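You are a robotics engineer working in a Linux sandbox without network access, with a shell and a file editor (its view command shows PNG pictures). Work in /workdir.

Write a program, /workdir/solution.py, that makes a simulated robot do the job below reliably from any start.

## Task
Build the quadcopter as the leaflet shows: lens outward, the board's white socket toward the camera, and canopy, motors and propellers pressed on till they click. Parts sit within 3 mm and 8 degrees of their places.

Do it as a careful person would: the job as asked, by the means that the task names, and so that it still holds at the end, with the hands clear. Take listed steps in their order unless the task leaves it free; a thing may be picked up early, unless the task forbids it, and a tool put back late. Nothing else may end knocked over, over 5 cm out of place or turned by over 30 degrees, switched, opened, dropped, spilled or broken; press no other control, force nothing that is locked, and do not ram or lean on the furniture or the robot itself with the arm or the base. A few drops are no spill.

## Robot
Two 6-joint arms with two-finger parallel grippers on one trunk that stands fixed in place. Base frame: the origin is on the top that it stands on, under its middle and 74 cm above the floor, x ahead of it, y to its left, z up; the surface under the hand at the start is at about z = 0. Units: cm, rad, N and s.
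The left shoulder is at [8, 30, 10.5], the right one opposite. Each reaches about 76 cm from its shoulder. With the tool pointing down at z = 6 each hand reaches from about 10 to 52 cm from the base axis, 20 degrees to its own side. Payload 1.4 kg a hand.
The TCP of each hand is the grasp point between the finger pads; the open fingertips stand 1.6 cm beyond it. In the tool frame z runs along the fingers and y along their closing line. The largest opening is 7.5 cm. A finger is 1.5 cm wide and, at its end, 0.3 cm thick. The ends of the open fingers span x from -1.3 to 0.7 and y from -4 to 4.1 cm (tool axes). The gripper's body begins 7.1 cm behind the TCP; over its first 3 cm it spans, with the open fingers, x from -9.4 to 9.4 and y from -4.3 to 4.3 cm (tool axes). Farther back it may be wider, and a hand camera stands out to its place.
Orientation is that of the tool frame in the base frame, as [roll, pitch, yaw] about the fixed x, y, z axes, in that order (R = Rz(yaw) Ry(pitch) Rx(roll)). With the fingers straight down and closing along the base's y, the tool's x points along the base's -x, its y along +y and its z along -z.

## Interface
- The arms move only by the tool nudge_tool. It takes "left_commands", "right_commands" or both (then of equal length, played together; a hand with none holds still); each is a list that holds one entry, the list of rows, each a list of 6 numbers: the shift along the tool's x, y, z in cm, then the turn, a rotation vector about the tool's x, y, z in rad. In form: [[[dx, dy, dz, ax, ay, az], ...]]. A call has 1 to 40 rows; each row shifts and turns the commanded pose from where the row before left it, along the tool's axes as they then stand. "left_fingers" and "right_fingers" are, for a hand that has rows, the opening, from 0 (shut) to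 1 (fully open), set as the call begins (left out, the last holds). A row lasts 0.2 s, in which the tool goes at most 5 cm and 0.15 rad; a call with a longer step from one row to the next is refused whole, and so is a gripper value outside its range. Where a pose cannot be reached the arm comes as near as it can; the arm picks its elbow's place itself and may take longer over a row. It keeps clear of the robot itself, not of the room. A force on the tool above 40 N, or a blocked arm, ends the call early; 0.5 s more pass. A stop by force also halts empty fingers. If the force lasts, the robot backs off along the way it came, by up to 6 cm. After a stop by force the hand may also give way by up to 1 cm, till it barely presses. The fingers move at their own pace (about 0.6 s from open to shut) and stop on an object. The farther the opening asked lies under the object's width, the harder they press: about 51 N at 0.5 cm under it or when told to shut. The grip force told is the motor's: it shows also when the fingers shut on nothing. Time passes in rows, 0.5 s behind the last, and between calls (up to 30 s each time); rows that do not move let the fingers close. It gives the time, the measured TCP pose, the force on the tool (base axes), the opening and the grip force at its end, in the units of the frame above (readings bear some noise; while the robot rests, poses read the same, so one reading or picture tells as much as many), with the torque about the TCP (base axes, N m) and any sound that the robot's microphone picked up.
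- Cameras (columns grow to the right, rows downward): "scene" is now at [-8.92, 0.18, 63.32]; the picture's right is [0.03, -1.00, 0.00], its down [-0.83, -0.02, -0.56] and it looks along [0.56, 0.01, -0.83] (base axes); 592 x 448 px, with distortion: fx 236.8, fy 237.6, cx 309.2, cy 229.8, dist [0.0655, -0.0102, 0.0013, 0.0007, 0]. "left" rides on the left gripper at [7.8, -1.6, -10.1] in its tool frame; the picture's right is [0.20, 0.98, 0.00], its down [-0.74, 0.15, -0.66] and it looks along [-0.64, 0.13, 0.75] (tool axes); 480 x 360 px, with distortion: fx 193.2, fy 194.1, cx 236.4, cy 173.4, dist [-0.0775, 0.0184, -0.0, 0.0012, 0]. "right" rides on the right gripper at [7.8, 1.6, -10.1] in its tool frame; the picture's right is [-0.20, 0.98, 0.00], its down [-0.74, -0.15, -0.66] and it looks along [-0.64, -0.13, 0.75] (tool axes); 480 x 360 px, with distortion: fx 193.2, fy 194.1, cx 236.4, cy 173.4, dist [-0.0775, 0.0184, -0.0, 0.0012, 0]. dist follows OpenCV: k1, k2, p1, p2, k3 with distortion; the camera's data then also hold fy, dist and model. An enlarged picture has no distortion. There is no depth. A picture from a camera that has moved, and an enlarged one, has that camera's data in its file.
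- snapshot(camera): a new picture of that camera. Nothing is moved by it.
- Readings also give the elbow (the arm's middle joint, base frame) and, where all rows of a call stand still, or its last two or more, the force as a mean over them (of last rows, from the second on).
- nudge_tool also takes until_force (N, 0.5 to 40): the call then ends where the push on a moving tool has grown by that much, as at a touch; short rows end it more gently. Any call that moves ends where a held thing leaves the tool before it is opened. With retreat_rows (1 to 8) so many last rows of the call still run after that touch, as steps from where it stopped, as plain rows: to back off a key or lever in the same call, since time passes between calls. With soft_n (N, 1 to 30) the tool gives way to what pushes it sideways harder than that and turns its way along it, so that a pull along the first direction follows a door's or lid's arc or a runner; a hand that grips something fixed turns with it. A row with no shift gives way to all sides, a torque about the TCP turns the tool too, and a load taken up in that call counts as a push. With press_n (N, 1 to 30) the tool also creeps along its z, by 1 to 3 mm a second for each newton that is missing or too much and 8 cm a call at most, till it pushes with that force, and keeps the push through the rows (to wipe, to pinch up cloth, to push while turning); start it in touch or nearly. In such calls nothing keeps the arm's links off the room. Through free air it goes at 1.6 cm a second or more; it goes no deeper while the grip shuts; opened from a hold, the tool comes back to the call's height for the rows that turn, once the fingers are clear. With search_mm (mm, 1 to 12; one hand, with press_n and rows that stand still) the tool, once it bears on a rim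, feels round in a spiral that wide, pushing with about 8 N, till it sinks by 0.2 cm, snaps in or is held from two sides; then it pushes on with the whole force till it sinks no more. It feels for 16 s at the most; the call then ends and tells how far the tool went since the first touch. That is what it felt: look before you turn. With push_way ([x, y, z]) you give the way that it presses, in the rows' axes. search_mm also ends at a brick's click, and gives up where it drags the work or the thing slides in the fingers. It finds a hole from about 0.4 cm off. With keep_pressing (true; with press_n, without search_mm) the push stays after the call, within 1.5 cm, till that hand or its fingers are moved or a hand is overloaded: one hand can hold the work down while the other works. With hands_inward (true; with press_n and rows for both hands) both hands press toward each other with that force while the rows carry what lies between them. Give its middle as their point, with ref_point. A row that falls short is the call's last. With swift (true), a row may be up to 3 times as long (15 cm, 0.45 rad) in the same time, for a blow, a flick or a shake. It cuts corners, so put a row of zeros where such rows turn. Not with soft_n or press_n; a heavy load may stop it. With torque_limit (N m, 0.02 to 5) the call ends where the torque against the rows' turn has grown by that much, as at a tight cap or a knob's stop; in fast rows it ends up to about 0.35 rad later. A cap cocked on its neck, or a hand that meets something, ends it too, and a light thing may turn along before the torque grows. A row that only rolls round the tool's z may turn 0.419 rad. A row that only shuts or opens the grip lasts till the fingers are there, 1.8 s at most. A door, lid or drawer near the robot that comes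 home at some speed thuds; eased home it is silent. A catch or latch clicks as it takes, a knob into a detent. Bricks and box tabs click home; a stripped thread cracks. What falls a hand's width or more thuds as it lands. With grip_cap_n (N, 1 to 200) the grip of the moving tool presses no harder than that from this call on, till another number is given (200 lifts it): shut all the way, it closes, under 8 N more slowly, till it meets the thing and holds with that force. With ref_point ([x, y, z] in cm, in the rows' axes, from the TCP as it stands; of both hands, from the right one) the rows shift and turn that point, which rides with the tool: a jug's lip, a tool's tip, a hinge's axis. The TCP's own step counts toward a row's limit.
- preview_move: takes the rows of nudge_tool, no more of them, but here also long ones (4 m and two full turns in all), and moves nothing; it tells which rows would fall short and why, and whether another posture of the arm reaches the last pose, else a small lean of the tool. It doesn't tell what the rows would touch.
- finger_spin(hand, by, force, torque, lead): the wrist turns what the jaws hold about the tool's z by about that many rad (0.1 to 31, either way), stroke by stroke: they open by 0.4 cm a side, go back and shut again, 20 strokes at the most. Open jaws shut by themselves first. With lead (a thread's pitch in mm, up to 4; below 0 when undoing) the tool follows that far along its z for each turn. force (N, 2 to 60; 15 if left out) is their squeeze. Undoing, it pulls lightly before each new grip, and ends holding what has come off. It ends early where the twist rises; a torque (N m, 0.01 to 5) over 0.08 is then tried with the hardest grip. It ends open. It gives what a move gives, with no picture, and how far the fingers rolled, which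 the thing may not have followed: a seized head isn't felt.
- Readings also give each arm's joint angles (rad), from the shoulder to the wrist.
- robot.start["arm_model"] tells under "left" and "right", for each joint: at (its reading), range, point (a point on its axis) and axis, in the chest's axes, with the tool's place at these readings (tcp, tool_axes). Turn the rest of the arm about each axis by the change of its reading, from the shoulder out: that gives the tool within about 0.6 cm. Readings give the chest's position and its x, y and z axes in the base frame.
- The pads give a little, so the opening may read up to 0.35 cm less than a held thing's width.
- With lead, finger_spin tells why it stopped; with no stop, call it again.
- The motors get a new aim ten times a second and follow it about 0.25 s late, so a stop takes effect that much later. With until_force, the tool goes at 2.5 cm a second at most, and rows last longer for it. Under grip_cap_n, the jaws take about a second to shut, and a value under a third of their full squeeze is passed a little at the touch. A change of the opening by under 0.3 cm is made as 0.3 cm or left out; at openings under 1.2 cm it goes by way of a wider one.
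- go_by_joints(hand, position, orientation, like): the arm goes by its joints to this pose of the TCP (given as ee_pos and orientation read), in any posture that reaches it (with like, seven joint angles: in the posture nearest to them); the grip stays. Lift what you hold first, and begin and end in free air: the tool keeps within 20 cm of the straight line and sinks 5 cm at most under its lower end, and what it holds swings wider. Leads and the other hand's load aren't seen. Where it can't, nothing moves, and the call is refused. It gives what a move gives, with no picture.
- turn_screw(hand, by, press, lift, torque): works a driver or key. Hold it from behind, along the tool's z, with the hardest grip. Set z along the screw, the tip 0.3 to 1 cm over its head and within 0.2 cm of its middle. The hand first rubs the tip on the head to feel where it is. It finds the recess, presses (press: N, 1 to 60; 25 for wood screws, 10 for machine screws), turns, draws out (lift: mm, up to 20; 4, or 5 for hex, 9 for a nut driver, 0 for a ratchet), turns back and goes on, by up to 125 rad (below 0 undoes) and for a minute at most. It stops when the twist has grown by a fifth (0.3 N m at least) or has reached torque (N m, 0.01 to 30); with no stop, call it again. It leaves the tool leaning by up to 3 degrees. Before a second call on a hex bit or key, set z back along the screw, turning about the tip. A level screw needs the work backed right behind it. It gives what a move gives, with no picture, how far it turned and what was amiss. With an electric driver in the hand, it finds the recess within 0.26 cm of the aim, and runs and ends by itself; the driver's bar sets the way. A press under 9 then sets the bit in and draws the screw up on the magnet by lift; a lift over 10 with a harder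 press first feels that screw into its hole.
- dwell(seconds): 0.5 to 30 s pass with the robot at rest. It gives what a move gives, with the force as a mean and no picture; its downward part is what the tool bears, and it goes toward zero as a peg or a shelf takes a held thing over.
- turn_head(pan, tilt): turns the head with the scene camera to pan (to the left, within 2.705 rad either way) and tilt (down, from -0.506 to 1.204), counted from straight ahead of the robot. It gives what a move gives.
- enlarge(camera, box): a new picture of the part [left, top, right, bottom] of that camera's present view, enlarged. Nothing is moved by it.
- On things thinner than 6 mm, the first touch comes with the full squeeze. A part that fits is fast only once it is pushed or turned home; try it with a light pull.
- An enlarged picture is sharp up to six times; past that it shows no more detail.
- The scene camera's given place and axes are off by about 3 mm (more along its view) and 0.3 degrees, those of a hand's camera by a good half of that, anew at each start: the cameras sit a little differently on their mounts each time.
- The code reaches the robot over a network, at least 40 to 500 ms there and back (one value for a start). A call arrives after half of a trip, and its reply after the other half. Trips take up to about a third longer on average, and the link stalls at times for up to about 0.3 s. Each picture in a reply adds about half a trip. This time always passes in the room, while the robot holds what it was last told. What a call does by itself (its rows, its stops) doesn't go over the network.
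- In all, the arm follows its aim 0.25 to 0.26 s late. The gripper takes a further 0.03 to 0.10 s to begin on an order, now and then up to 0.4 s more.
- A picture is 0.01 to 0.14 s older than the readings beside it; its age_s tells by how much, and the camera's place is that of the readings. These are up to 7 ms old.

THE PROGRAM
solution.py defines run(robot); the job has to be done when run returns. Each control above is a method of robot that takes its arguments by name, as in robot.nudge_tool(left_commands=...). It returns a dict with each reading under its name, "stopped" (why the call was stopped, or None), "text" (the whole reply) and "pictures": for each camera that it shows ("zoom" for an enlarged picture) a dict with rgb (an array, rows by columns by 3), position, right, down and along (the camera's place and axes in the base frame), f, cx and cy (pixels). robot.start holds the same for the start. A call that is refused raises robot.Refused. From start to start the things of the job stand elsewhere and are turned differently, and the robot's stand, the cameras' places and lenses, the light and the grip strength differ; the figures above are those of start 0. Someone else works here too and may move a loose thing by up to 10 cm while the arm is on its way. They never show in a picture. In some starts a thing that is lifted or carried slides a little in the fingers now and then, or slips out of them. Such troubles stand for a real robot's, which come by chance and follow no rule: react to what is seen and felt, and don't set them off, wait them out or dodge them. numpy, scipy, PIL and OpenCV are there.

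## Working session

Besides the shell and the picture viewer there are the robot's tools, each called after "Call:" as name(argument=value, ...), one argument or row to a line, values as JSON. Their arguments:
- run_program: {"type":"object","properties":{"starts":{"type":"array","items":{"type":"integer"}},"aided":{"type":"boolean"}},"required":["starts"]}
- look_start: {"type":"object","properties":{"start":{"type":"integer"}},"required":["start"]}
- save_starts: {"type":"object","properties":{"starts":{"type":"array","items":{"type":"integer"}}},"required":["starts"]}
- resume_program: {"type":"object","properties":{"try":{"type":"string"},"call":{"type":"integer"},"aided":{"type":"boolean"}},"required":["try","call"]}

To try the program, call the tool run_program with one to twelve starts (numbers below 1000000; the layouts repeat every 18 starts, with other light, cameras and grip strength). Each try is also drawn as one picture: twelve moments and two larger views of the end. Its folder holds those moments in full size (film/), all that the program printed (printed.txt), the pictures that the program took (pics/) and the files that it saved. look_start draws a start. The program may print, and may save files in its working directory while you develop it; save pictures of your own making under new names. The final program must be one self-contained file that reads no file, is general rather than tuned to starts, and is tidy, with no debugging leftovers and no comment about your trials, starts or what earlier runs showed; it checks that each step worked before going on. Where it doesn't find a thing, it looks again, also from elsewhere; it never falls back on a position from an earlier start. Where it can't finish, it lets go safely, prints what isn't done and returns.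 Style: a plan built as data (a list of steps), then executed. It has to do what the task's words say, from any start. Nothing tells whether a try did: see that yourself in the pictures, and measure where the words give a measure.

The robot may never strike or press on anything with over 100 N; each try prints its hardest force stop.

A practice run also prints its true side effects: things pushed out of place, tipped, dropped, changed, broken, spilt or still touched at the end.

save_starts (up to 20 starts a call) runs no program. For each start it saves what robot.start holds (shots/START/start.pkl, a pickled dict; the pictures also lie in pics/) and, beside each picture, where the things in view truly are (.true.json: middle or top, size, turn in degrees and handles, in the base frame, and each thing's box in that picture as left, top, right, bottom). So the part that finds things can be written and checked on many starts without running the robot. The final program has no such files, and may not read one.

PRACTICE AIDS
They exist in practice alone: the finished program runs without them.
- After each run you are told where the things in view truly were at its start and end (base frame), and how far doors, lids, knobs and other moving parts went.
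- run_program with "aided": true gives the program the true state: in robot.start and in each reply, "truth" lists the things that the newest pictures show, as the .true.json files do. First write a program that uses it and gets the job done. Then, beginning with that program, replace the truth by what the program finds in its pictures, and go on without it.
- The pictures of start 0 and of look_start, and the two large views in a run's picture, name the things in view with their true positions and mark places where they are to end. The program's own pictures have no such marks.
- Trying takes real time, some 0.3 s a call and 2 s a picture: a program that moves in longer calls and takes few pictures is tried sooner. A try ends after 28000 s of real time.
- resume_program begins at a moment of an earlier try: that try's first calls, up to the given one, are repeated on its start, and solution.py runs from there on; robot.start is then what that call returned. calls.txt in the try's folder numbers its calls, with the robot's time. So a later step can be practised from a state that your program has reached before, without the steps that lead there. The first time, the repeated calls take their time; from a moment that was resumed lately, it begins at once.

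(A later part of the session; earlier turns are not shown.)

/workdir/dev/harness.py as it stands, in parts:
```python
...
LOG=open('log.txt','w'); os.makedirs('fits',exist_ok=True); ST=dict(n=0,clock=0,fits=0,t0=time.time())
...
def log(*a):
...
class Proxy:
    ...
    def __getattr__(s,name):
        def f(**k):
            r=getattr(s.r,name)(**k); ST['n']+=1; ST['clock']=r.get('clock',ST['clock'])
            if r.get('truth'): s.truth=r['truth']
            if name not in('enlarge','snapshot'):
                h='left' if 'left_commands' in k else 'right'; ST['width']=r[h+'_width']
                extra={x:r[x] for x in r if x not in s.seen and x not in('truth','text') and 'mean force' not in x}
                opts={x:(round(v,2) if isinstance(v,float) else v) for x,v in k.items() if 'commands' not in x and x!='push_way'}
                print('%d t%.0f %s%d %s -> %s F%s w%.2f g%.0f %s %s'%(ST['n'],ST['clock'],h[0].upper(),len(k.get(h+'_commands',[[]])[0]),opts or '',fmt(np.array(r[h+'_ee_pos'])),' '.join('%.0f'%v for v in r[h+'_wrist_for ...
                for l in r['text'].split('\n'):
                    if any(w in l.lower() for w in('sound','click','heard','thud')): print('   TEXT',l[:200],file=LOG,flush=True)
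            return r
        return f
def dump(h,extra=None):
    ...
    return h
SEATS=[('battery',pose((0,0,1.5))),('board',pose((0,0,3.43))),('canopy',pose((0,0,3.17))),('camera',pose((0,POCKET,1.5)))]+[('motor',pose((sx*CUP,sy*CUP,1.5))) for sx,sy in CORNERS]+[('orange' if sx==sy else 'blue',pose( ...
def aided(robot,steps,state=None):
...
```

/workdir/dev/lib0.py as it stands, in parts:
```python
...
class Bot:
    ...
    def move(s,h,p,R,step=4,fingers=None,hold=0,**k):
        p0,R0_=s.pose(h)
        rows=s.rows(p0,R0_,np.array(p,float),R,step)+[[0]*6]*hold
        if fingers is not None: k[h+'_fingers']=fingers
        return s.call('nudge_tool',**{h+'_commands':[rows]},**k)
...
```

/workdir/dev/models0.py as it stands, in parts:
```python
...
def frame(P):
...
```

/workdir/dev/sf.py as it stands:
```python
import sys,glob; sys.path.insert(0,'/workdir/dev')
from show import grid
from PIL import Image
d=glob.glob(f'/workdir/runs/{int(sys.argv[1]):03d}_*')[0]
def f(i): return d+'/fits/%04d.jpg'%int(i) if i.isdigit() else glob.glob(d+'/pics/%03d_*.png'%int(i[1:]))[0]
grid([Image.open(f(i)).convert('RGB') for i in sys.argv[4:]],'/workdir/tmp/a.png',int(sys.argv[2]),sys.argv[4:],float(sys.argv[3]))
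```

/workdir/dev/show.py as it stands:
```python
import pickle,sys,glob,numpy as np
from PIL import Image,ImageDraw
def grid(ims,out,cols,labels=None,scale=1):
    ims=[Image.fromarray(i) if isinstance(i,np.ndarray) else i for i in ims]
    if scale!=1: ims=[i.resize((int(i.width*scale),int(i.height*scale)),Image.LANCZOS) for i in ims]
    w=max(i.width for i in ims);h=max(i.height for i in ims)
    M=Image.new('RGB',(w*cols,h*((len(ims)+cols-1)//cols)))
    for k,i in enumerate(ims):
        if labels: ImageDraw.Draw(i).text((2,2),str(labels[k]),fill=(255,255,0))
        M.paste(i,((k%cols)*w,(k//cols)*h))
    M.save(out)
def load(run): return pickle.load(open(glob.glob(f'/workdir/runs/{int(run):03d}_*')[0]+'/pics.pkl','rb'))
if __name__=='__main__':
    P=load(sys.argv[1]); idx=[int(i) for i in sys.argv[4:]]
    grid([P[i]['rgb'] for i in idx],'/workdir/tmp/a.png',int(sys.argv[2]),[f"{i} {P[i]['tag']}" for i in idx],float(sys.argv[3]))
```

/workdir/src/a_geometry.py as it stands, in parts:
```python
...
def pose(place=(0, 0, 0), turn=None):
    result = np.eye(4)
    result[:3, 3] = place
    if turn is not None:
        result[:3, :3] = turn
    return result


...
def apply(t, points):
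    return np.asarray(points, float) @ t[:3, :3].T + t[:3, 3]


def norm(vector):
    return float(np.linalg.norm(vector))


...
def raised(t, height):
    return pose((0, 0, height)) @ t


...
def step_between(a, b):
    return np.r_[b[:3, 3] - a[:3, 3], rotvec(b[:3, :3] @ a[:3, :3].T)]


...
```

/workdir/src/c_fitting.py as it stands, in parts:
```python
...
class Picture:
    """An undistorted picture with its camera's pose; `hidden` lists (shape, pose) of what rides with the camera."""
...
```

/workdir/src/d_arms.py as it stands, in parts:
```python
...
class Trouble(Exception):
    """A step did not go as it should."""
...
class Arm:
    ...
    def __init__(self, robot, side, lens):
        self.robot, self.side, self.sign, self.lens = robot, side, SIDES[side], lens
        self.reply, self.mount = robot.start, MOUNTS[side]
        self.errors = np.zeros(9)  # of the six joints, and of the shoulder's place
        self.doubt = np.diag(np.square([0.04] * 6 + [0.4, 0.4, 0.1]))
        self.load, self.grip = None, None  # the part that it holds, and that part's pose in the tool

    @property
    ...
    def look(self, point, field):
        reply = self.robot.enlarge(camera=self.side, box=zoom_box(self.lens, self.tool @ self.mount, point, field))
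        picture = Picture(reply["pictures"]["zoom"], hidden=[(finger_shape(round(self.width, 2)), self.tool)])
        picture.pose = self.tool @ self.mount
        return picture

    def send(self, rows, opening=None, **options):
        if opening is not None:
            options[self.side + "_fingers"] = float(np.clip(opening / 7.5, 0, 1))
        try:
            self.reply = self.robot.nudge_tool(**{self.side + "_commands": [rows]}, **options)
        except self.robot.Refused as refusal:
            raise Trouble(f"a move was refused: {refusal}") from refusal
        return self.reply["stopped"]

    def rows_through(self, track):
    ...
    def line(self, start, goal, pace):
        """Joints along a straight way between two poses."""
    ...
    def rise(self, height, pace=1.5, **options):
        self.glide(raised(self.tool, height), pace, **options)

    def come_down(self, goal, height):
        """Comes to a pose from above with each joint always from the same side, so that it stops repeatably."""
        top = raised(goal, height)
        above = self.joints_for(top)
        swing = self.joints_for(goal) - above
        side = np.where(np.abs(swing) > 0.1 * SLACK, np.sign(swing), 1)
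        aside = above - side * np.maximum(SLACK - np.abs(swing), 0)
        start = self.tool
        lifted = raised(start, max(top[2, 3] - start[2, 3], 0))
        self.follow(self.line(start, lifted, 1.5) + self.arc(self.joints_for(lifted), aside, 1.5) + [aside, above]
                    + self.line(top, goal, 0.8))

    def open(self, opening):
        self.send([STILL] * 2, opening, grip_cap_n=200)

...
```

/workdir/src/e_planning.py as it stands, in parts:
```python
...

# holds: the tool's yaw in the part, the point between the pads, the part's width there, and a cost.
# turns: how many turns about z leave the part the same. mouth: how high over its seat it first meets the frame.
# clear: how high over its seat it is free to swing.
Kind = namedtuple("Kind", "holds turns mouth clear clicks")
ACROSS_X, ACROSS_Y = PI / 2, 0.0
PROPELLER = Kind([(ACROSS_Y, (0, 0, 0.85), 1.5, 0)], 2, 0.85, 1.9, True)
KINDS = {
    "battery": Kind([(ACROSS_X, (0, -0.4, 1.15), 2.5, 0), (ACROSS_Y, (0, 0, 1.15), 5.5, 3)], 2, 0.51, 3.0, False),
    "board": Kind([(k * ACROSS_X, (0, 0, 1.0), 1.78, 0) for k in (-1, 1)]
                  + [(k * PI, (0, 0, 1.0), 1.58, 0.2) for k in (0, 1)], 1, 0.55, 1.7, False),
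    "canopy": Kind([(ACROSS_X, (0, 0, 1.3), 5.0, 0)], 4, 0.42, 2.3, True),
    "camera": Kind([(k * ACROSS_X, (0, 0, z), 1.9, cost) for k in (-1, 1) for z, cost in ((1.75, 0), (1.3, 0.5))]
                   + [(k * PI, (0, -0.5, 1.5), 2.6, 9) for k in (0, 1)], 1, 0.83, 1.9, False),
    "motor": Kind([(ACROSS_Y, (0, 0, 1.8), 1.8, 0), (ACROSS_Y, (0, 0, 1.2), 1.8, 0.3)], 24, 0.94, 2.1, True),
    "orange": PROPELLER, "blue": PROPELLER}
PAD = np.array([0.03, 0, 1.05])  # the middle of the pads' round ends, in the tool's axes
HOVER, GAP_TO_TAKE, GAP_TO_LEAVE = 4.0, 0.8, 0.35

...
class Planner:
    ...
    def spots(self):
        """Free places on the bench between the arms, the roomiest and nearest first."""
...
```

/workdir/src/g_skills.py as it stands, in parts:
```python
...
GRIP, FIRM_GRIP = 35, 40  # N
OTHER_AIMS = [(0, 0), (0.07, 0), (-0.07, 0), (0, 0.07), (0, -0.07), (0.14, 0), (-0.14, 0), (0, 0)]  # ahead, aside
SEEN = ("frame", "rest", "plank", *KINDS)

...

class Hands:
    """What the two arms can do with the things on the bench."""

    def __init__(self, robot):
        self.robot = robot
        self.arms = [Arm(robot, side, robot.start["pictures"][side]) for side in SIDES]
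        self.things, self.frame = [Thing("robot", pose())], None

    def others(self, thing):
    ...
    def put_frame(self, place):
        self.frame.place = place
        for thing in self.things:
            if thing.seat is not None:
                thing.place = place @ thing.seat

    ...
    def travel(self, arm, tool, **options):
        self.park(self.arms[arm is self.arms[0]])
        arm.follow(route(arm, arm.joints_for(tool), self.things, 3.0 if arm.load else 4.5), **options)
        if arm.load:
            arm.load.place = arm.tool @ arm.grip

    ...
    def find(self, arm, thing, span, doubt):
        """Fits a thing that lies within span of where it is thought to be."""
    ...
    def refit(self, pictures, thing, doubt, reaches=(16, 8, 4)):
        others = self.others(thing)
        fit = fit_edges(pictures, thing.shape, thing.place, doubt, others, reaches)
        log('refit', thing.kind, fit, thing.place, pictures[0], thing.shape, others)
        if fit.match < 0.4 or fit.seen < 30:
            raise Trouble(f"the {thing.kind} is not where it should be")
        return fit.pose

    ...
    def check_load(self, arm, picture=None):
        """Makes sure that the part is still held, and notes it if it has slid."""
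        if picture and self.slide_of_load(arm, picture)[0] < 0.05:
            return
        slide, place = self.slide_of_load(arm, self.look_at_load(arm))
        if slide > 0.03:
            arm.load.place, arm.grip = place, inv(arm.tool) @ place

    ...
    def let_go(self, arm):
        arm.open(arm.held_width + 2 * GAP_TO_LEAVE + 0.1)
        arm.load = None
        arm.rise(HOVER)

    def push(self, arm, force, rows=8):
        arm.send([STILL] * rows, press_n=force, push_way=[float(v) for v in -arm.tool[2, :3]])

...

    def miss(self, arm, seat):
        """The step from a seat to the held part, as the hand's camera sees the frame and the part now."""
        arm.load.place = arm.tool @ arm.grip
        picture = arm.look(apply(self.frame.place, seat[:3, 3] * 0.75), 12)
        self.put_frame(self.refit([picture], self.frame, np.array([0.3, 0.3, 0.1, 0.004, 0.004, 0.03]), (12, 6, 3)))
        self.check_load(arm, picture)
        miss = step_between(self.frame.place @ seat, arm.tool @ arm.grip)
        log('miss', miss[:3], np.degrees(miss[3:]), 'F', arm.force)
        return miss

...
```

```bash
cd /workdir; sed -n '/===== battery/,$p' runs/012_start1/log.txt | grep -v "slide 0.0[0-2]" | grep -v "refit frame" | cut -c1-130 | head -230
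```

```text
===== battery
MOVE left False 6.00 6.00 1.17
19 t34 R13  -> [25.55 -30.00 32.61] F-0 1 -2 w7.50 g0  
20 t37 L13 {'left_fingers': 0.55} -> [31.62 32.71 6.85] F0 -0 -0 w4.10 g0  
  #9 find battery m0.87 n308 [-0.41 0.65 -0.25] [1.23 0.29 -0.05]
22 t39 L3  -> [31.46 33.57 3.24] F0 1 0 w4.10 g0  
  #10 refit battery m0.86 n402 [-0.07 0.02 -0.05] [0.20 0.26 -0.29]
miss [-0.14 -0.09 -0.94] [0.26 0.09 -0.81]
24 t40 L1  -> [31.29 33.56 2.34] F1 -1 0 w4.10 g0  
  #11 refit battery m0.85 n401 [0.01 -0.10 0.05] [-0.08 -0.13 -0.08]
miss [0.04 -0.17 0.00] [-0.20 -0.03 0.08]
26 t43 L5 {'grip_cap_n': 35, 'left_fingers': 0.0} -> [31.26 33.63 2.27] F-0 -1 1 w2.41 g33  
27 t44 L3  -> [31.16 33.59 6.16] F-0 -0 -2 w2.41 g34  
  #12 refit battery m0.92 n341 [-0.03 -0.02 0.04] [-0.22 0.16 0.27]
grip [0.24 0.03 -0.15 -0.00 0.01 -0.01]
29 t48 L14  -> [22.04 6.96 7.93] F0 -0 0 w2.41 g33  
  #13 refit battery m0.92 n339 [-0.00 -0.03 0.01] [-0.50 -0.08 -0.46]
  #14 find frame m0.86 n328 [-0.03 0.06 -0.00] [0.23 -0.10 0.04]
32 t50 L5  -> [21.97 6.89 7.12] F1 1 -1 w2.41 g33  
  #16 refit battery m0.93 n242 [0.03 -0.02 -0.05] [-0.31 -0.13 -0.65]
slide 0.03
miss [-0.06 0.06 3.15] [-0.11 0.35 -0.34] F [1.00 0.70 -0.60]
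34 t52 L6  -> [22.18 6.80 4.75] F0 1 0 w2.41 g34  
  #18 refit battery m0.86 n217 [0.08 0.03 -0.09] [0.01 -0.41 -0.04]
miss [0.15 -0.05 0.81] [-0.17 0.23 -0.01] F [0.20 0.60 0.00]
36 t54 L5  -> [21.95 6.75 4.75] F0 -0 0 w2.41 g33  
  #20 refit battery m0.80 n218 [0.06 0.03 -0.07] [-0.18 -0.32 -0.15]
miss [-0.07 -0.08 0.81] [-0.06 -0.15 0.05] F [0.10 -0.10 0.40]
38 t56 L5  -> [22.03 6.86 4.74] F1 -0 0 w2.41 g33  
  #22 refit battery m0.76 n219 [0.06 0.04 -0.07] [-0.31 -0.41 -0.29]
slide 0.03
miss [0.00 0.03 0.81] [0.14 0.15 0.07] F [0.80 -0.10 0.30]
40 t58 L3  -> [22.01 6.85 4.32] F2 -0 9 w2.41 g34  
  #24 refit battery m0.77 n214 [0.08 0.04 -0.09] [-0.17 -0.37 -0.25]
miss [0.01 0.00 0.42] [0.10 0.11 0.09] F [2.20 -0.20 8.80]
ENTER battery 0 0 0.09
42 t60 L5  -> [22.17 6.93 4.46] F-0 0 -1 w2.41 g32  
  #26 refit battery m0.82 n212 [0.07 0.04 -0.08] [-0.18 -0.28 -0.27]
miss [0.06 0.06 0.53] [-0.05 -0.06 -0.27] F [-0.20 0.30 -0.80]
44 t62 L5  -> [22.12 6.87 4.72] F-1 0 -0 w2.41 g33  
  #28 refit battery m0.77 n217 [0.06 0.04 -0.07] [-0.22 -0.26 -0.21]
miss [-0.03 0.01 0.77] [0.10 0.05 0.20] F [-1.00 0.40 -0.30]
46 t64 L3  -> [22.09 6.81 4.36] F-1 -0 8 w2.41 g34  
  #30 refit battery m0.79 n211 [0.08 0.04 -0.09] [-0.09 -0.41 -0.14]
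miss [0.02 -0.06 0.45] [0.10 0.05 0.25] F [-0.60 -0.30 8.00]
ENTER battery 0.07 0 0.05
48 t66 L5  -> [21.98 6.81 4.52] F1 -1 -0 w2.41 g33  
  #32 refit battery m0.79 n216 [0.08 0.04 -0.09] [-0.26 -0.47 -0.29]
slide 0.03
miss [0.02 0.03 0.52] [-0.00 -0.02 0.04] F [0.80 -1.40 -0.40]
50 t67 L2  -> [21.93 6.87 4.36] F1 -0 6 w2.41 g33  
  #34 refit battery m0.77 n214 [0.01 0.01 -0.02] [-0.24 0.03 -0.29]
miss [-0.11 0.01 0.42] [-0.02 -0.04 -0.05] F [1.40 -0.40 6.40]
ENTER battery -0.07 0 0.09
52 t69 L5  -> [22.00 6.87 4.77] F-0 1 0 w2.41 g33  
  #36 refit battery m0.78 n220 [0.06 0.03 -0.07] [-0.31 -0.38 -0.27]
miss [-0.02 -0.02 0.85] [0.11 -0.01 -0.03] F [-0.50 0.60 0.30]
54 t71 L3  -> [22.00 6.86 4.20] F2 0 11 w2.42 g33  
  #38 refit battery m0.83 n213 [0.05 0.04 -0.08] [-0.44 1.85 -0.33]
slide 0.08
  #39 refit battery m0.76 n341 [0.00 0.02 -0.03] [-0.46 2.08 -0.29]
slide 0.08
miss [0.03 0.03 0.27] [-0.53 1.94 -0.27] F [2.20 0.50 10.80]
ENTER battery 0 0.07 0.19
57 t73 L2  -> [22.02 6.86 4.11] F2 0 11 w2.41 g34  
  #41 refit battery m0.85 n211 [0.02 0.02 -0.05] [-0.17 1.02 0.01]
slide 0.04
miss [0.05 0.03 0.19] [-0.55 1.94 -0.23] F [2.00 0.20 11.40]
59 t74 L2 {'grip_cap_n': 200, 'left_fingers': 0.43} -> [21.99 6.95 3.77] F-1 1 3 w3.22 g1  
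60 t76 L3  -> [22.10 6.92 7.48] F1 -0 -1 w3.21 g0  
  #42 find frame m0.88 n342 [0.15 -0.01 0.10] [-0.16 -0.04 0.18]
  #43 refit battery m0.87 n382 [0.08 -0.02 -0.03] [-0.99 2.45 -0.19]
SEATED battery [-0.02 0.01 0.06] [-1.39 4.42 -0.61]
STATE 62
===== board
MOVE left False 0.00 0.26 1.47
63 t79 L8 {'left_fingers': 0.45} -> [36.10 23.82 7.88] F1 -1 0 w3.21 g0  
  #44 find board m0.94 n140 [-0.13 0.49 -0.29] [0.61 -0.26 -0.17]
65 t80 L3  -> [36.01 23.96 4.25] F-0 0 0 w3.21 g0  
  #45 refit board m0.90 n146 [-0.07 0.06 0.02] [0.32 -0.20 0.13]
miss [0.04 0.17 -0.92] [0.58 -0.16 0.31]
67 t82 L1  -> [36.14 24.07 3.40] F-0 1 0 w3.21 g0  
  #46 refit board m0.87 n141 [0.01 0.02 -0.03] [-0.52 -0.06 -0.44]
miss [-0.07 0.10 -0.10] [-0.22 -0.24 -0.19]
69 t84 L5 {'grip_cap_n': 35, 'left_fingers': 0.0} -> [36.14 24.14 3.38] F-2 1 0 w1.71 g34  
70 t86 L3  -> [36.12 24.11 7.13] F-0 -1 -1 w1.71 g35  
  #47 refit board m0.84 n568 [-0.01 0.01 0.07] [0.26 0.81 0.27]
grip [0.08 0.01 0.01 0.01 0.01 0.00]
72 t88 L8  -> [22.41 6.89 9.86] F0 -1 0 w1.71 g34  
  #48 refit board m0.84 n568 [-0.01 -0.00 0.02] [-0.07 0.00 -0.00]
  #49 find frame m0.90 n329 [-0.00 0.03 0.00] [-0.02 0.05 0.13]
75 t91 L5  -> [22.36 6.97 7.86] F0 -0 0 w1.71 g34  
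  #51 refit board m0.86 n569 [-0.01 -0.00 0.00] [-0.21 0.35 0.00]
miss [-0.02 0.01 1.88] [-0.23 0.37 0.29] F [0.20 -0.10 0.00]
77 t93 L5  -> [22.44 7.00 6.84] F-0 -0 0 w1.71 g34  
  #53 refit board m0.87 n540 [-0.01 -0.00 -0.00] [-0.08 0.24 -0.02]
miss [0.04 0.11 0.96] [0.25 -0.28 0.17] F [-0.30 -0.40 0.30]
79 t95 L5  -> [22.40 6.86 6.72] F-0 -1 1 w1.71 g34  
  #55 refit board m0.86 n548 [-0.01 -0.00 -0.00] [-0.12 0.14 -0.05]
miss [0.01 -0.05 0.82] [-0.21 0.20 -0.20] F [-0.20 -0.60 1.00]
81 t97 L5  -> [22.39 6.86 6.73] F-0 1 1 w1.71 g34  
  #57 refit board m0.86 n538 [-0.00 -0.00 -0.01] [-0.07 0.23 -0.07]
miss [0.01 -0.03 0.84] [0.28 -0.27 0.27] F [-0.20 0.60 0.80]
83 t99 L3  -> [22.35 6.86 6.06] F0 0 -0 w1.71 g34  
  #59 refit board m0.84 n525 [-0.01 -0.01 0.01] [-0.13 0.21 -0.12]
miss [-0.03 0.01 0.16] [0.35 -0.24 0.24] F [0.30 0.20 -0.10]
ENTER board 0 0 0.38
85 t100 L1  -> [22.38 6.84 5.99] F-0 1 2 w1.71 g34  
  #61 refit board m0.82 n521 [-0.01 -0.00 0.01] [-0.09 0.34 -0.09]
miss [-0.01 -0.05 0.09] [0.29 -0.18 0.27] F [-0.50 1.00 2.40]
87 t101 L2 {'grip_cap_n': 200, 'left_fingers': 0.33} -> [22.35 6.88 5.97] F-0 1 0 w2.51 g0  
88 t103 L3  -> [22.48 6.88 9.79] F-0 -0 -0 w2.51 g0  
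  #62 find frame m0.90 n336 [0.13 0.05 0.06] [-0.05 0.04 0.23]
  #63 refit board m0.83 n696 [0.11 0.03 0.01] [-0.53 1.68 0.01]
SEATED board [-0.04 -0.07 0.04] [-0.19 1.46 0.04]
STATE 90
===== canopy
MOVE left False 18.00 17.75 2.48
91 t105 L7 {'left_fingers': 0.88} -> [45.44 -2.46 7.27] F-3 2 -0 w6.54 g0  
  #64 find canopy m0.94 n380 [0.21 0.44 -0.28] [0.41 -0.79 0.48]
93 t107 L3  -> [45.87 -1.54 3.32] F-2 1 -1 w6.54 g0  
  #65 refit canopy m0.98 n502 [-0.01 0.02 0.02] [0.06 0.02 0.09]
miss [-0.06 -0.20 -0.68] [-0.39 -0.36 0.10]
95 t108 L1  -> [45.79 -1.69 2.55] F2 -1 -0 w6.54 g0  
  #66 refit canopy m0.85 n501 [-0.09 -0.15 0.11] [-0.04 -0.03 -0.21]
miss [-0.07 -0.20 0.20] [-0.32 -0.28 0.10]
97 t109 L1  -> [45.69 -1.87 2.67] F2 -0 -0 w6.54 g0  
  #67 refit canopy m0.87 n499 [-0.11 -0.08 -0.07] [0.02 -0.03 -0.10]
miss [-0.08 -0.10 0.01] [0.11 0.31 0.18]
99 t112 L5 {'grip_cap_n': 35, 'left_fingers': 0.0} -> [45.77 -1.90 2.92] F-1 0 -1 w4.90 g34  
100 t114 L3  -> [45.73 -1.76 6.90] F-2 2 -0 w4.90 g33  
  #68 refit canopy m0.75 n426 [0.01 0.01 0.04] [0.10 0.08 -0.02]
grip [0.23 0.01 0.13 -0.00 0.01 0.00]
102 t117 L11  -> [22.59 6.95 9.97] F1 -1 -0 w4.90 g34  
  #69 refit canopy m0.90 n421 [-0.00 0.01 -0.00] [0.08 0.01 0.06]
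  #70 find frame m0.79 n275 [0.04 -0.22 0.08] [-0.37 -0.33 0.02]
105 t119 L6  -> [22.18 6.90 8.50] F0 -1 -0 w4.90 g33  
  #72 refit canopy m0.94 n354 [-0.01 0.01 -0.00] [0.13 0.06 -0.01]
miss [-0.27 0.02 2.42] [-0.60 0.06 -0.68] F [0.30 -0.90 -0.50]
107 t121 L5  -> [22.45 6.74 6.92] F1 -0 2 w4.90 g33  
  #74 refit canopy m0.98 n332 [-0.00 0.02 0.00] [0.10 -0.04 0.15]
miss [0.02 -0.14 0.86] [-0.29 -0.10 -0.22] F [0.70 -0.50 1.50]
109 t123 L5  -> [22.54 6.87 6.72] F-0 0 -0 w4.90 g33  
  #76 refit canopy m0.98 n333 [0.00 0.01 0.00] [0.10 -0.07 0.15]
miss [0.09 -0.01 0.66] [0.01 -0.42 0.14] F [-0.40 0.20 -0.10]
111 t125 L5  -> [22.37 6.87 6.84] F2 0 0 w4.90 g34  
  #78 refit canopy m0.98 n335 [0.00 0.01 0.00] [0.12 -0.10 0.16]
miss [-0.08 0.03 0.80] [-0.01 0.27 0.15] F [1.80 0.10 0.20]
113 t127 L5  -> [22.53 6.85 6.66] F0 -0 -1 w4.90 g33  
  #80 refit canopy m0.98 n334 [0.00 0.01 0.00] [0.12 -0.06 0.13]
miss [-0.01 -0.07 0.58] [-0.08 0.11 -0.31] F [0.00 -0.10 -0.80]
115 t129 L2  -> [22.49 6.86 6.42] F1 2 9 w4.90 g33  
  #82 refit canopy m0.98 n329 [0.00 0.01 0.00] [0.14 -0.05 0.15]
miss [-0.00 -0.09 0.41] [-0.23 0.10 -0.21] F [0.60 1.70 9.40]
ENTER canopy 0 0 0.00
117 t131 L5  -> [22.55 6.94 6.53] F1 -1 1 w4.90 g34  
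  #84 refit canopy m0.98 n335 [0.00 0.02 0.00] [0.17 -0.06 0.13]
miss [0.06 0.14 0.50] [0.10 0.02 -0.01] F [0.70 -0.60 0.80]
119 t133 L5  -> [22.46 6.89 6.86] F0 0 1 w4.90 g33  
  #86 refit canopy m0.98 n335 [0.00 0.02 0.00] [0.20 -0.07 0.14]
miss [0.01 0.08 0.80] [0.16 -0.40 -0.02] F [0.10 0.00 1.10]
121 t135 L5  -> [22.52 6.66 6.70] F-1 -0 1 w4.90 g33  
  #88 refit canopy m0.98 n326 [0.00 0.02 0.00] [0.19 -0.06 0.13]
miss [0.06 -0.10 0.64] [-0.10 0.10 0.16] F [-0.90 -0.20 0.60]
123 t137 L5  -> [22.48 6.77 6.83] F0 0 1 w4.90 g33  
  #90 refit canopy m0.98 n335 [-0.00 0.02 0.00] [0.22 -0.06 0.15]
miss [-0.01 -0.03 0.77] [0.13 0.23 -0.04] F [0.30 0.00 0.70]
125 t139 L3  -> [22.44 6.73 6.41] F1 2 12 w4.90 g33  
  #92 refit canopy m0.98 n327 [0.00 0.01 0.00] [0.21 -0.04 0.13]
miss [0.00 -0.15 0.41] [-0.09 0.20 0.04] F [0.80 1.90 12.00]
ENTER canopy 0.07 0 0.00
127 t141 L5  -> [22.43 6.93 6.51] F0 -0 1 w4.90 g33  
  #94 refit canopy m0.98 n332 [0.00 0.01 -0.00] [0.10 -0.08 0.13]
miss [0.01 0.00 0.46] [-0.04 -0.14 -0.06] F [0.10 -0.40 1.10]
129 t142 L2  -> [22.38 6.86 6.38] F0 2 15 w4.90 g33  
  #96 refit canopy m0.98 n329 [-0.00 0.03 0.01] [0.60 0.05 0.11]
miss [-0.00 -0.01 0.40] [-0.35 -0.09 0.26] F [0.30 2.20 14.80]
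ENTER canopy -0.07 0 0.01
131 t144 L5  -> [22.47 6.84 6.49] F-0 0 3 w4.90 g33  
  #98 refit canopy m0.97 n332 [-0.00 0.03 0.00] [0.48 0.01 0.13]
miss [-0.03 0.01 0.44] [0.16 -0.10 -0.47] F [-0.20 0.20 3.30]
133 t146 L5  -> [22.48 6.96 6.65] F2 -0 0 w4.90 g33  
  #100 refit canopy m0.98 n335 [-0.00 0.02 0.00] [0.51 0.03 0.12]
miss [-0.04 0.09 0.60] [-0.03 0.14 0.04] F [1.60 -0.20 0.10]
135 t148 L5  -> [22.50 6.88 6.81] F-1 0 0 w4.90 g33  
  #102 refit canopy m0.98 n335 [-0.00 0.02 0.00] [0.52 0.04 0.12]
miss [-0.04 0.01 0.75] [0.19 0.22 0.11] F [-0.80 0.00 0.00]
137 t150 L3  -> [22.50 6.84 6.40] F0 1 12 w4.90 g33  
  #104 refit canopy m0.98 n329 [-0.00 0.03 0.00] [0.51 0.05 0.10]
miss [0.05 -0.03 0.41] [0.06 0.20 0.12] F [0.10 0.60 12.20]
ENTER canopy 0 0.07 0.01
139 t152 L5  -> [22.34 6.83 6.51] F-0 0 1 w4.90 g33  
  #106 refit canopy m0.98 n331 [-0.00 0.02 0.00] [0.51 0.03 0.14]
miss [-0.00 0.05 0.47] [0.19 -0.23 0.13] F [-0.10 0.30 0.80]
141 t154 L5  -> [22.31 6.86 6.83] F0 0 -0 w4.90 g33  
  #108 refit canopy m0.97 n334 [-0.00 0.02 0.00] [0.52 0.02 0.14]
miss [-0.06 0.06 0.76] [-0.02 0.03 -0.25] F [0.40 0.30 -0.40]
143 t156 L5  -> [22.38 6.78 6.73] F0 0 0 w4.90 g33  
  #110 refit canopy m0.98 n332 [-0.00 0.02 0.00] [0.54 0.04 0.13]
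miss [0.03 -0.03 0.66] [0.05 0.11 0.24] F [0.20 0.10 0.00]
145 t158 L3  -> [22.44 6.70 6.39] F-0 3 13 w4.90 g33  
  #112 refit canopy m0.98 n326 [0.00 0.02 0.00] [0.53 0.02 0.16]
miss [0.00 -0.18 0.43] [-0.31 -0.02 0.61] F [-0.30 3.00 13.30]
ENTER canopy 0 -0.07 -0.02
147 t160 L5  -> [22.49 6.72 6.36] F0 1 1 w4.90 g33  
  #114 refit canopy m0.97 n331 [-0.00 0.02 0.00] [0.51 0.03 0.13]
miss [-0.01 0.18 0.32] [0.26 0.09 -0.24] F [0.50 1.10 0.80]
149 t162 L5  -> [22.43 6.63 6.74] F0 0 1 w4.90 g33  
  #116 refit canopy m0.98 n336 [0.00 0.03 0.00] [0.55 0.01 0.14]
miss [-0.05 0.09 0.68] [0.28 0.09 -0.13] F [0.20 0.20 0.70]
151 t164 L5  -> [22.48 6.63 6.86] F0 -0 0 w4.90 g33  
  #118 refit canopy m0.98 n334 [-0.00 0.03 0.00] [0.55 0.02 0.15]
miss [-0.03 0.04 0.78] [0.03 -0.18 -0.18] F [0.30 -0.30 0.50]
153 t166 L3  -> [22.57 6.56 6.27] F0 1 5 w4.88 g32  
  #120 refit canopy m0.98 n323 [-0.01 0.06 0.00] [1.96 0.29 0.14]
slide 0.06
  #121 refit canopy m0.96 n426 [-0.01 0.05 0.00] [1.95 0.31 0.13]
slide 0.06
miss [0.06 0.01 0.22] [1.91 0.05 0.24] F [0.00 1.00 4.80]
ENTER canopy 0.14 0 0.13
156 t168 L5  -> [22.49 6.76 6.52] F-1 1 1 w4.88 g33  
  #123 refit canopy m0.97 n329 [-0.00 0.01 0.01] [-0.08 -0.07 0.03]
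miss [0.02 0.02 0.45] [-0.05 -0.05 0.30] F [-0.90 1.40 0.90]
158 t169 L2  -> [22.44 6.74 6.48] F0 2 11 w4.88 g33  
  #125 refit canopy m0.98 n332 [-0.00 0.01 0.00] [-0.05 -0.04 0.02]
miss [-0.02 0.14 0.42] [-0.17 -0.13 0.29] F [0.00 2.30 10.90]
ENTER canopy -0.14 0 -0.01
160 t172 L5  -> [22.41 6.68 6.54] F-1 0 2 w4.88 g33  
  #127 refit canopy m0.98 n331 [0.00 0.01 0.00] [-0.07 -0.06 0.05]
miss [-0.09 0.07 0.45] [0.14 -0.00 -0.24] F [-0.60 0.30 2.50]
```

```bash
cd /workdir; grep -h "RESULT\|TEXT" runs/009_start1/log.txt | cut -c1-260; sed -n '/===== canopy/,$p' runs/012_start1/log.txt | grep -v "slide 0.0[0-2]" | grep -v "refit frame" | cut -c1-160 | tail -48
```

```text
TEXT ['the left tool went since the first touch: [0.03, 0.12, 0.01]']
RESULT A from [0.15 0.25 0.72] [0.03 -0.30 -0.18] to [-0.08 0.32 0.46] [-0.52 -0.40 0.44] frame [0.14 0.11 -0.07] 0.3 pitch in hand -0.1 F [-1.30 0.60 6.40]
RESULT B from [-0.16 0.44 0.91] [0.22 0.87 1.08] to [-0.14 0.46 0.46] [0.29 0.77 1.25] frame [0.08 0.05 -0.03] 0.2 pitch in hand 0.0 F [0.80 -0.40 10.10]
RESULT C from [-0.05 0.09 0.90] [0.05 -0.19 -0.01] to [0.13 0.10 0.47] [-0.14 -0.03 1.16] frame [0.11 0.11 -0.02] 0.2 pitch in hand 0.3 F [0.10 -0.20 2.70]
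TEXT ['the left tool went since the first touch: [0.1, 0.43, -0.5]']
RESULT A from [-0.01 0.19 0.96] [-0.41 0.24 0.66] to [-0.02 0.11 -0.04] [0.24 -0.15 -0.32] frame [0.14 0.34 0.00] 1.2 pitch in hand 0.0 F [-0.40 0.10 -0.50]
RESULT B from [0.06 -0.03 1.04] [-0.00 -0.31 -0.16] to [-0.02 -0.25 0.63] [-1.34 0.38 1.25] frame [0.30 -0.09 -0.03] 0.1 pitch in hand 1.4 F [0.50 -2.00 8.30]
RESULT C from [0.04 0.03 1.06] [0.41 -0.05 0.63] to [0.23 -0.05 0.51] [0.47 -0.13 0.52] frame [0.10 0.08 -0.01] 0.2 pitch in hand 0.0 F [0.00 -0.20 2.70]
TEXT ['the left tool went since the first touch: [0.04, 0.0, 0.04]']
RESULT A from [-0.27 -0.04 1.67] [3.79 0.57 0.03] to [-0.25 -0.05 1.73] [2.87 0.41 0.78] frame [0.13 0.11 0.04] 0.1 pitch in hand 0.0 F [-0.50 -1.50 7.90]
RESULT B from [-0.19 -0.02 1.24] [1.44 0.67 0.43] to [0.24 -0.00 0.60] [0.99 0.41 0.03] frame [0.10 0.20 -0.02] 0.5 pitch in hand 0.0 F [-0.10 -2.70 2.50]
RESULT C from [-0.20 0.04 0.94] [0.42 0.09 0.06] to [0.02 0.04 0.11] [0.18 0.48 -0.31] frame [0.02 0.17 0.01] 0.8 pitch in hand 0.3 F [-0.70 -0.50 4.40]
TEXT ['the left tool went since the first touch: [0.03, -0.02, -0.2]']
RESULT A from [0.06 -0.10 0.94] [0.05 -0.01 -0.05] to [0.06 -0.19 0.32] [-4.39 0.40 -0.06] frame [0.10 0.12 -0.10] 0.1 pitch in hand 1.8 F [-1.10 2.90 5.30]
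RESULT B from [0.02 0.02 0.82] [0.23 -0.30 0.71] to [0.10 -0.14 0.49] [-0.04 -0.37 1.08] frame [0.09 0.09 -0.00] 0.1 pitch in hand 0.0 F [0.70 -0.80 8.80]
RESULT C from [-0.02 0.09 0.91] [0.23 0.22 -0.42] to [0.02 0.01 0.06] [0.50 0.47 -0.39] frame [0.10 -0.04 0.02] 0.4 pitch in hand 0.0 F [-0.40 -1.00 1.00]
  #125 refit canopy m0.98 n332 [-0.00 0.01 0.00] [-0.05 -0.04 0.02]
miss [-0.02 0.14 0.42] [-0.17 -0.13 0.29] F [0.00 2.30 10.90]
ENTER canopy -0.14 0 -0.01
160 t172 L5  -> [22.41 6.68 6.54] F-1 0 2 w4.88 g33  
  #127 refit canopy m0.98 n331 [0.00 0.01 0.00] [-0.07 -0.06 0.05]
miss [-0.09 0.07 0.45] [0.14 -0.00 -0.24] F [-0.60 0.30 2.50]
162 t174 L5  -> [22.52 6.59 6.82] F-0 1 0 w4.88 g33  
  #129 refit canopy m0.98 n328 [-0.00 0.01 0.00] [-0.07 -0.02 0.01]
miss [0.05 0.02 0.73] [0.06 0.01 0.15] F [-0.50 1.00 0.50]
164 t176 L5  -> [22.47 6.62 6.78] F1 1 1 w4.88 g33  
  #131 refit canopy m0.98 n330 [-0.00 0.01 0.00] [-0.09 -0.04 0.01]
miss [-0.03 0.01 0.69] [-0.30 0.11 -0.03] F [0.80 0.60 0.80]
166 t177 L3  -> [22.50 6.68 6.25] F0 -0 3 w4.88 g33  
  #133 refit canopy m0.98 n327 [0.00 0.01 0.00] [-0.07 -0.04 0.05]
miss [0.08 0.04 0.17] [-0.30 0.04 0.20] F [0.40 -0.40 3.40]
ENTER canopy 0 0 0.24
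168 t178 L1  -> [22.47 6.66 6.20] F-1 0 10 w4.88 g34  
  #135 refit canopy m0.98 n321 [-0.00 0.01 0.00] [-0.05 -0.03 0.05]
miss [0.09 0.01 0.16] [-0.47 -0.07 0.23] F [-1.20 0.20 10.30]
170 t181 L8 {'press_n': 5} -> [22.48 6.63 6.24] F-2 1 6 w4.88 g33  
  #137 refit canopy m0.98 n324 [-0.00 0.01 0.01] [-0.05 -0.02 0.05]
miss [0.08 0.00 0.17] [-0.53 -0.08 0.25] F [-1.60 1.20 5.50]
172 t184 L8 {'press_n': 10} -> [22.45 6.61 6.19] F-1 1 13 w4.88 g33  
  #139 refit canopy m0.98 n324 [-0.00 0.01 0.01] [-0.02 0.01 0.02]
miss [0.08 -0.01 0.16] [-0.38 -0.01 0.29] F [-0.70 1.10 13.40]
174 t186 L8 {'press_n': 20} -> [22.40 6.65 6.00] F-2 4 19 w4.88 g33  {'heard': 'snap'}
   TEXT heard: snap
  #141 refit canopy m0.98 n321 [-0.00 0.01 0.00] [0.14 0.01 0.03]
miss [0.05 0.02 0.05] [-0.51 -0.12 0.28] F [-2.00 3.60 19.10]
176 t189 L8 {'press_n': 30} -> [22.28 6.83 5.50] F-3 5 30 w4.88 g33  
  #143 refit canopy m0.98 n324 [-0.01 0.03 0.01] [0.55 0.13 -0.00]
miss [0.06 0.01 0.04] [-0.64 -0.08 0.29] F [-2.90 5.40 29.60]
178 t192 L8 {'press_n': 1} -> [22.49 6.55 6.17] F-0 1 1 w4.88 g33  
179 t193 L2 {'grip_cap_n': 200, 'left_fingers': 0.76} -> [22.47 6.68 6.06] F0 -1 0 w5.68 g0  
180 t194 L3  -> [22.59 6.69 9.94] F0 1 -1 w5.68 g0  
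  #144 find frame m0.78 n269 [0.46 -0.33 0.69] [-0.74 -0.56 0.27]
  #145 refit canopy m0.20 n490 [0.22 0.09 -0.62] [3.98 1.05 -0.05]
Traceback (most recent call last):
  File "/workdir/dev/harness.py", line 74, in aided
    (h.build_in if m.rest is None else h.set_down)(m,p)
    ~~~~~~~~~~~~~~~~~~~~~~~~~~~~~~~~~~~~~~~~~~~~~~^^^^^
  File "/workdir/src/g_skills.py", line 209, in build_in
    part.place = self.refit([arm.look(part.middle, 2 * part.shape.radius + 1.5)], part, np.array([0.2] * 3 + [0.05] * 3))
                 ~~~~~~~~~~^^^^^^^^^^^^^^^^^^^^^^^^^^^^^^^^^^^^^^^^^^^^^^^^^^^^^^^^^^^^^^^^^^^^^^^^^^^^^^^^^^^^^^^^^^^^^^
  File "/workdir/src/g_skills.py", line 63, in refit
    raise Trouble(f"the {thing.kind} is not where it should be")
devtools.Trouble: the canopy is not where it should be
```

```bash
cd /workdir; python3 dev/sf.py 12 3 1.3 11 12 13 24 39 43
```

```text
(no output)
```

View /workdir/tmp/a.png

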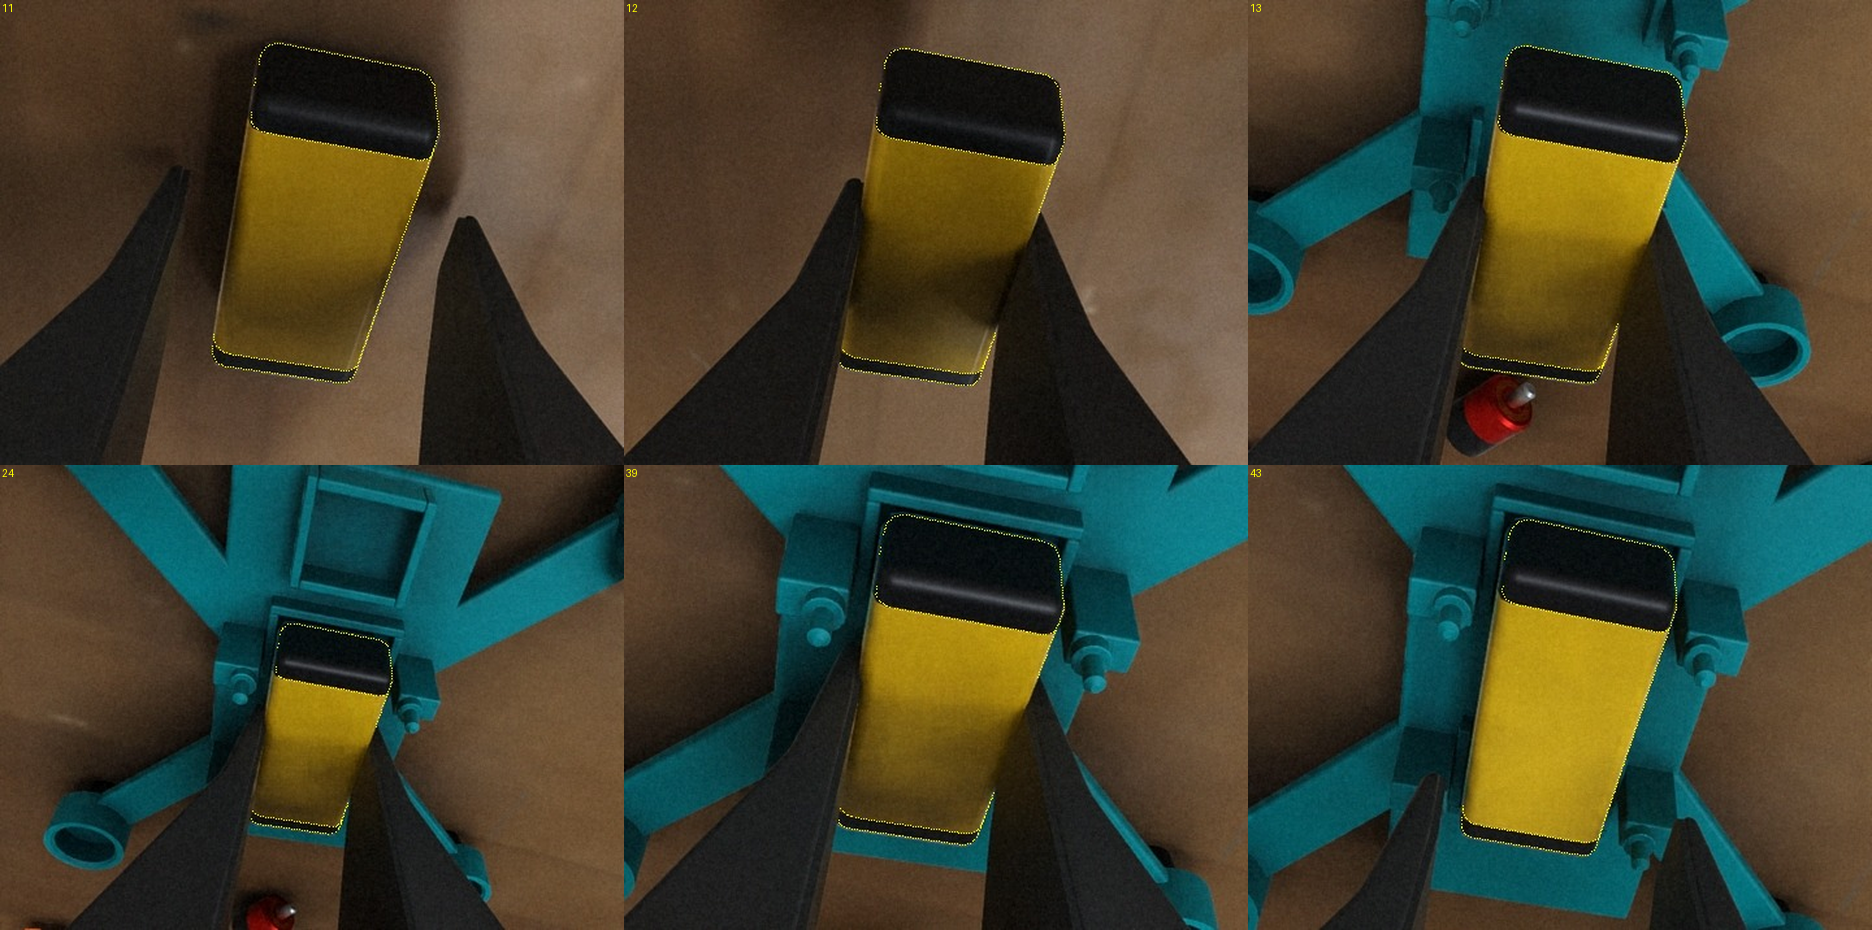

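```bash
cd /workdir; python3 - <<'E'
s=open('src/g_skills.py').read()
a=s.index("    def miss(self"); 
s=s[:a]+'''    def see_load(self, arm, seat):
        """The held part's pose in the frame, as the hand's camera sees the two now."""
        arm.load.place = arm.tool @ arm.grip
        picture = arm.look(apply(self.frame.place, seat[:3, 3] * 0.75), 12)
        self.put_frame(self.refit([picture], self.frame, np.array([0.3, 0.3, 0.1, 0.004, 0.004, 0.03]), (12, 6, 3)))
        self.check_load(arm, picture)
        place = inv(self.frame.place) @ arm.tool @ arm.grip
        log('miss', step_between(seat, place)[:3], np.degrees(step_between(seat, place)[3:]), 'F', arm.force)
        return place

    def hold_over(self, arm, seat, height):
        arm.come_down(raised(self.frame.place @ seat, height) @ inv(arm.grip), 0.9)

    def line_up(self, arm, seat, height, allowed):
        for _ in range(3):
            self.hold_over(arm, seat, height)
            if norm(step_between(seat, self.see_load(arm, seat))[:2]) < allowed:
                break

    def sink(self, arm, floor, free):
        """Goes down till the load bears on something or is as low as floor; free is the force read in free air."""
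        for _ in range(int(((arm.tool @ arm.grip)[2, 3] - floor) / 0.2) + 3):
            if arm.force[2] - free > TOUCH or (arm.tool @ arm.grip)[2, 3] < floor:
                break
            arm.rise(-0.2)

    def enter(self, arm, seat):
        """Gets the part into its seat. Each touch on the rim tells its true height and one place where the mouth isn't."""
        part, kind = arm.load, KINDS[arm.load.kind]
        self.line_up(arm, seat, kind.clear, 0.3)
        self.line_up(arm, seat, kind.mouth + 0.35, 0.15)
        free, aims, aim, height = arm.force[2], Aims(), seat, kind.mouth - 0.2
        for _ in range(14):
            self.hold_over(arm, aim, height)
            self.sink(arm, (self.frame.place @ aim)[2, 3] - 0.2, free)
            place = self.see_load(arm, seat)
            top = (place[2, 3] - seat[2, 3]) + np.abs(place[2, :2]) @ kind.foot
            log('ENTER', part.kind, top)
            if top < (kind.mouth + kind.proud) / 2:
                return free
            sight = place[:3, 3] - apply(inv(self.frame.place) @ arm.tool, arm.mount[:3, 3])
            seeming = pose(sight / sight[2] * np.clip(top - kind.mouth, -0.25, 0.25)) @ seat
            aim = pose((*aims.after_miss(place[:2, 3] - seeming[:2, 3]), 0)) @ seeming
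            height = kind.mouth + np.clip((arm.force[2] - free - TOUCH) / STIFFNESS, 0, 0.3)
            log('blocked at', place[:2, 3] - seeming[:2, 3], 'next', aim[:2, 3] - seeming[:2, 3])
        raise Trouble(f"the {part.kind} does not go in")

    def click(self, arm):
        for force in (12, 20, 30):
            if "snap" not in arm.heard:
                self.push(arm, force)
        self.push(arm, 1)
        if "snap" not in arm.heard:
            raise Trouble(f"the {arm.load.kind} does not click")

    def build_in(self, move, part):
        arm, kind, seat = move.arm, KINDS[part.kind], inv(self.frame.place) @ move.end
        self.travel(arm, raised(move.end @ inv(arm.grip), HOVER))
        self.check_load(arm)
        self.put_frame(self.find(arm, self.frame, 1.5, np.array([1, 1, 0.4, 0.02, 0.02, 0.05])))
        arm.heard = ""
        free = self.enter(arm, seat)
        if kind.proud:
            self.click(arm)
            self.see_load(arm, seat)
        else:
            arm.rise(np.clip((arm.force[2] - free) / STIFFNESS, 0, 0.3))
        self.let_go(arm)
        part.seat = seat
        self.put_frame(self.frame.place)
        self.put_frame(self.find(arm, self.frame, 1.0, np.array([1, 1, 0.4, 0.02, 0.02, 0.05])))
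        picture = arm.look(part.middle, 2 * part.shape.radius + 1.5)
        miss = step_between(part.place, self.refit([picture], part, np.array([0.2] * 3 + [0.1] * 3)))
        log('SEATED', part.kind, miss[:3], np.degrees(miss[3:]))
        part.place = self.refit([picture], part, np.array([0.1, 0.1, 0.005, 0.001, 0.001, 0.03]))
        part.seat = inv(self.frame.place) @ part.place
        log('seat', part.seat[:3, 3])
'''
a=s.index("OTHER_AIMS"); b=s.index("SEEN = (")
s=s[:a]+'TOUCH, STIFFNESS = 3.5, 25  # N that tell a touch, and N for each cm that a hand is told to go beyond it\n'+s[b:]
s=s.replace("class Hands:",'''class Aims:
    """The odds of where a mouth lies, round where it is seen."""

    def __init__(self):
        ticks = np.linspace(-0.24, 0.24, 33)
        self.spots = np.stack(np.meshgrid(ticks, ticks), -1)
        self.odds = 1 / (1 + (self.spots ** 2).sum(-1) / 0.07 ** 2) ** 2

    def after_miss(self, landed):
        self.odds *= 1 - 0.8 * np.exp(-(np.linalg.norm(self.spots - landed, axis=-1) / 0.055) ** 4)
        return self.spots.reshape(-1, 2)[cv2.GaussianBlur(self.odds, (0, 0), 3).argmax()]


class Hands:''')
open('src/g_skills.py','w').write(s)

s=open('src/e_planning.py').read()
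a=s.index("# holds:"); b=s.index("PAD = ")
s=s[:a]+'''# holds: the tool's yaw in the part, the point between the pads, the part's width there, and a cost.
# turns: how many turns about z leave the part the same. foot: half the size of what goes into the seat.
# Heights over the seat: proud, where it rests before it clicks; mouth, where it meets the rim; clear, where it is free.
Kind = namedtuple("Kind", "holds turns foot proud mouth clear")
ACROSS_X, ACROSS_Y = PI / 2, 0.0
PROPELLER = Kind([(ACROSS_Y, (0, 0, 0.85), 1.5, 0)], 2, (0.25, 0.25), 0.15, 0.8, 1.9)
KINDS = {
    "battery": Kind([(ACROSS_X, (0, -0.4, 1.15), 2.5, 0), (ACROSS_Y, (0, 0, 1.15), 5.5, 3)],
                    2, (1.25, 2.75), 0, 0.5, 3.0),
    "board": Kind([(k * ACROSS_X, (0, 0, 1.0), 1.78, 0) for k in (-1, 1)]
                  + [(k * PI, (0, 0, 1.0), 1.58, 0.2) for k in (0, 1)], 1, (1.85, 1.85), 0, 0.55, 1.7),
    "canopy": Kind([(ACROSS_X, (0, 0, 1.3), 5.0, 0)], 4, (2.2, 2.2), 0.13, 0.38, 2.3),
    "camera": Kind([(k * ACROSS_X, (0, 0, z), 1.9, cost) for k in (-1, 1) for z, cost in ((1.75, 0), (1.3, 0.5))]
                   + [(k * PI, (0, -0.5, 1.5), 2.6, 9) for k in (0, 1)], 1, (0.95, 0.8), 0, 0.82, 1.9),
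    "motor": Kind([(ACROSS_Y, (0, 0, 1.8), 1.8, 0), (ACROSS_Y, (0, 0, 1.2), 1.8, 0.3)], 24, (0.7, 0.7), 0.15, 0.93, 2.1),
    "orange": PROPELLER, "blue": PROPELLER}
'''+s[b:]
open('src/e_planning.py','w').write(s)

s=open('src/d_arms.py').read()
s=s.replace("""        self.load, self.grip = None, None  # the part that it holds, and that part's pose in the tool
""","""        self.load, self.grip, self.held_width = None, None, 0  # the part that it holds, its pose in the tool, its width
        self.heard = ""
""")
s=s.replace("""        picture = Picture(reply["pictures"]["zoom"], hidden""","""        self.heard += str(reply.get("heard", ""))
        picture = Picture(reply["pictures"]["zoom"], hidden""")
s=s.replace("""        return self.reply["stopped"]
""","""        self.heard += str(self.reply.get("heard", ""))
        return self.reply["stopped"]
""")
s=s.replace("+ self.line(top, goal, 0.8))","+ self.line(top, goal, 0.31))")
open('src/d_arms.py','w').write(s)
s=open('dev/harness.py').read()
s=s.replace("pose((0,0,3.17))","pose((0,0,3.2))")
s=s.replace("""                for l in r['text'].split('\\n'):
                    if any(w in l.lower() for w in('sound','click','heard','thud')): print('   TEXT',l[:200],file=LOG,flush=True)
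""","""            elif r.get('heard'): print('HEARD in picture',r['heard'],file=LOG,flush=True)
""")
open('dev/harness.py','w').write(s)
E
cat > dev/lg.sh <<'E'
#!/bin/bash
# usage: lg.sh RUN [from-pattern] ; compact log
f=$(ls -d /workdir/runs/$(printf %03d $1)_*)/log.txt
sed -n "/${2:-=====}/,${3:-\$}p" $f | grep -v "slide 0.0[0-2]" | grep -v "refit frame" | sed "s/'//g; s/grip_cap_n/cap/; s/left_fingers/f/; s/right_fingers/f/" | cut -c1-140
E
chmod +x dev/lg.sh
```

```text
(no output)
```

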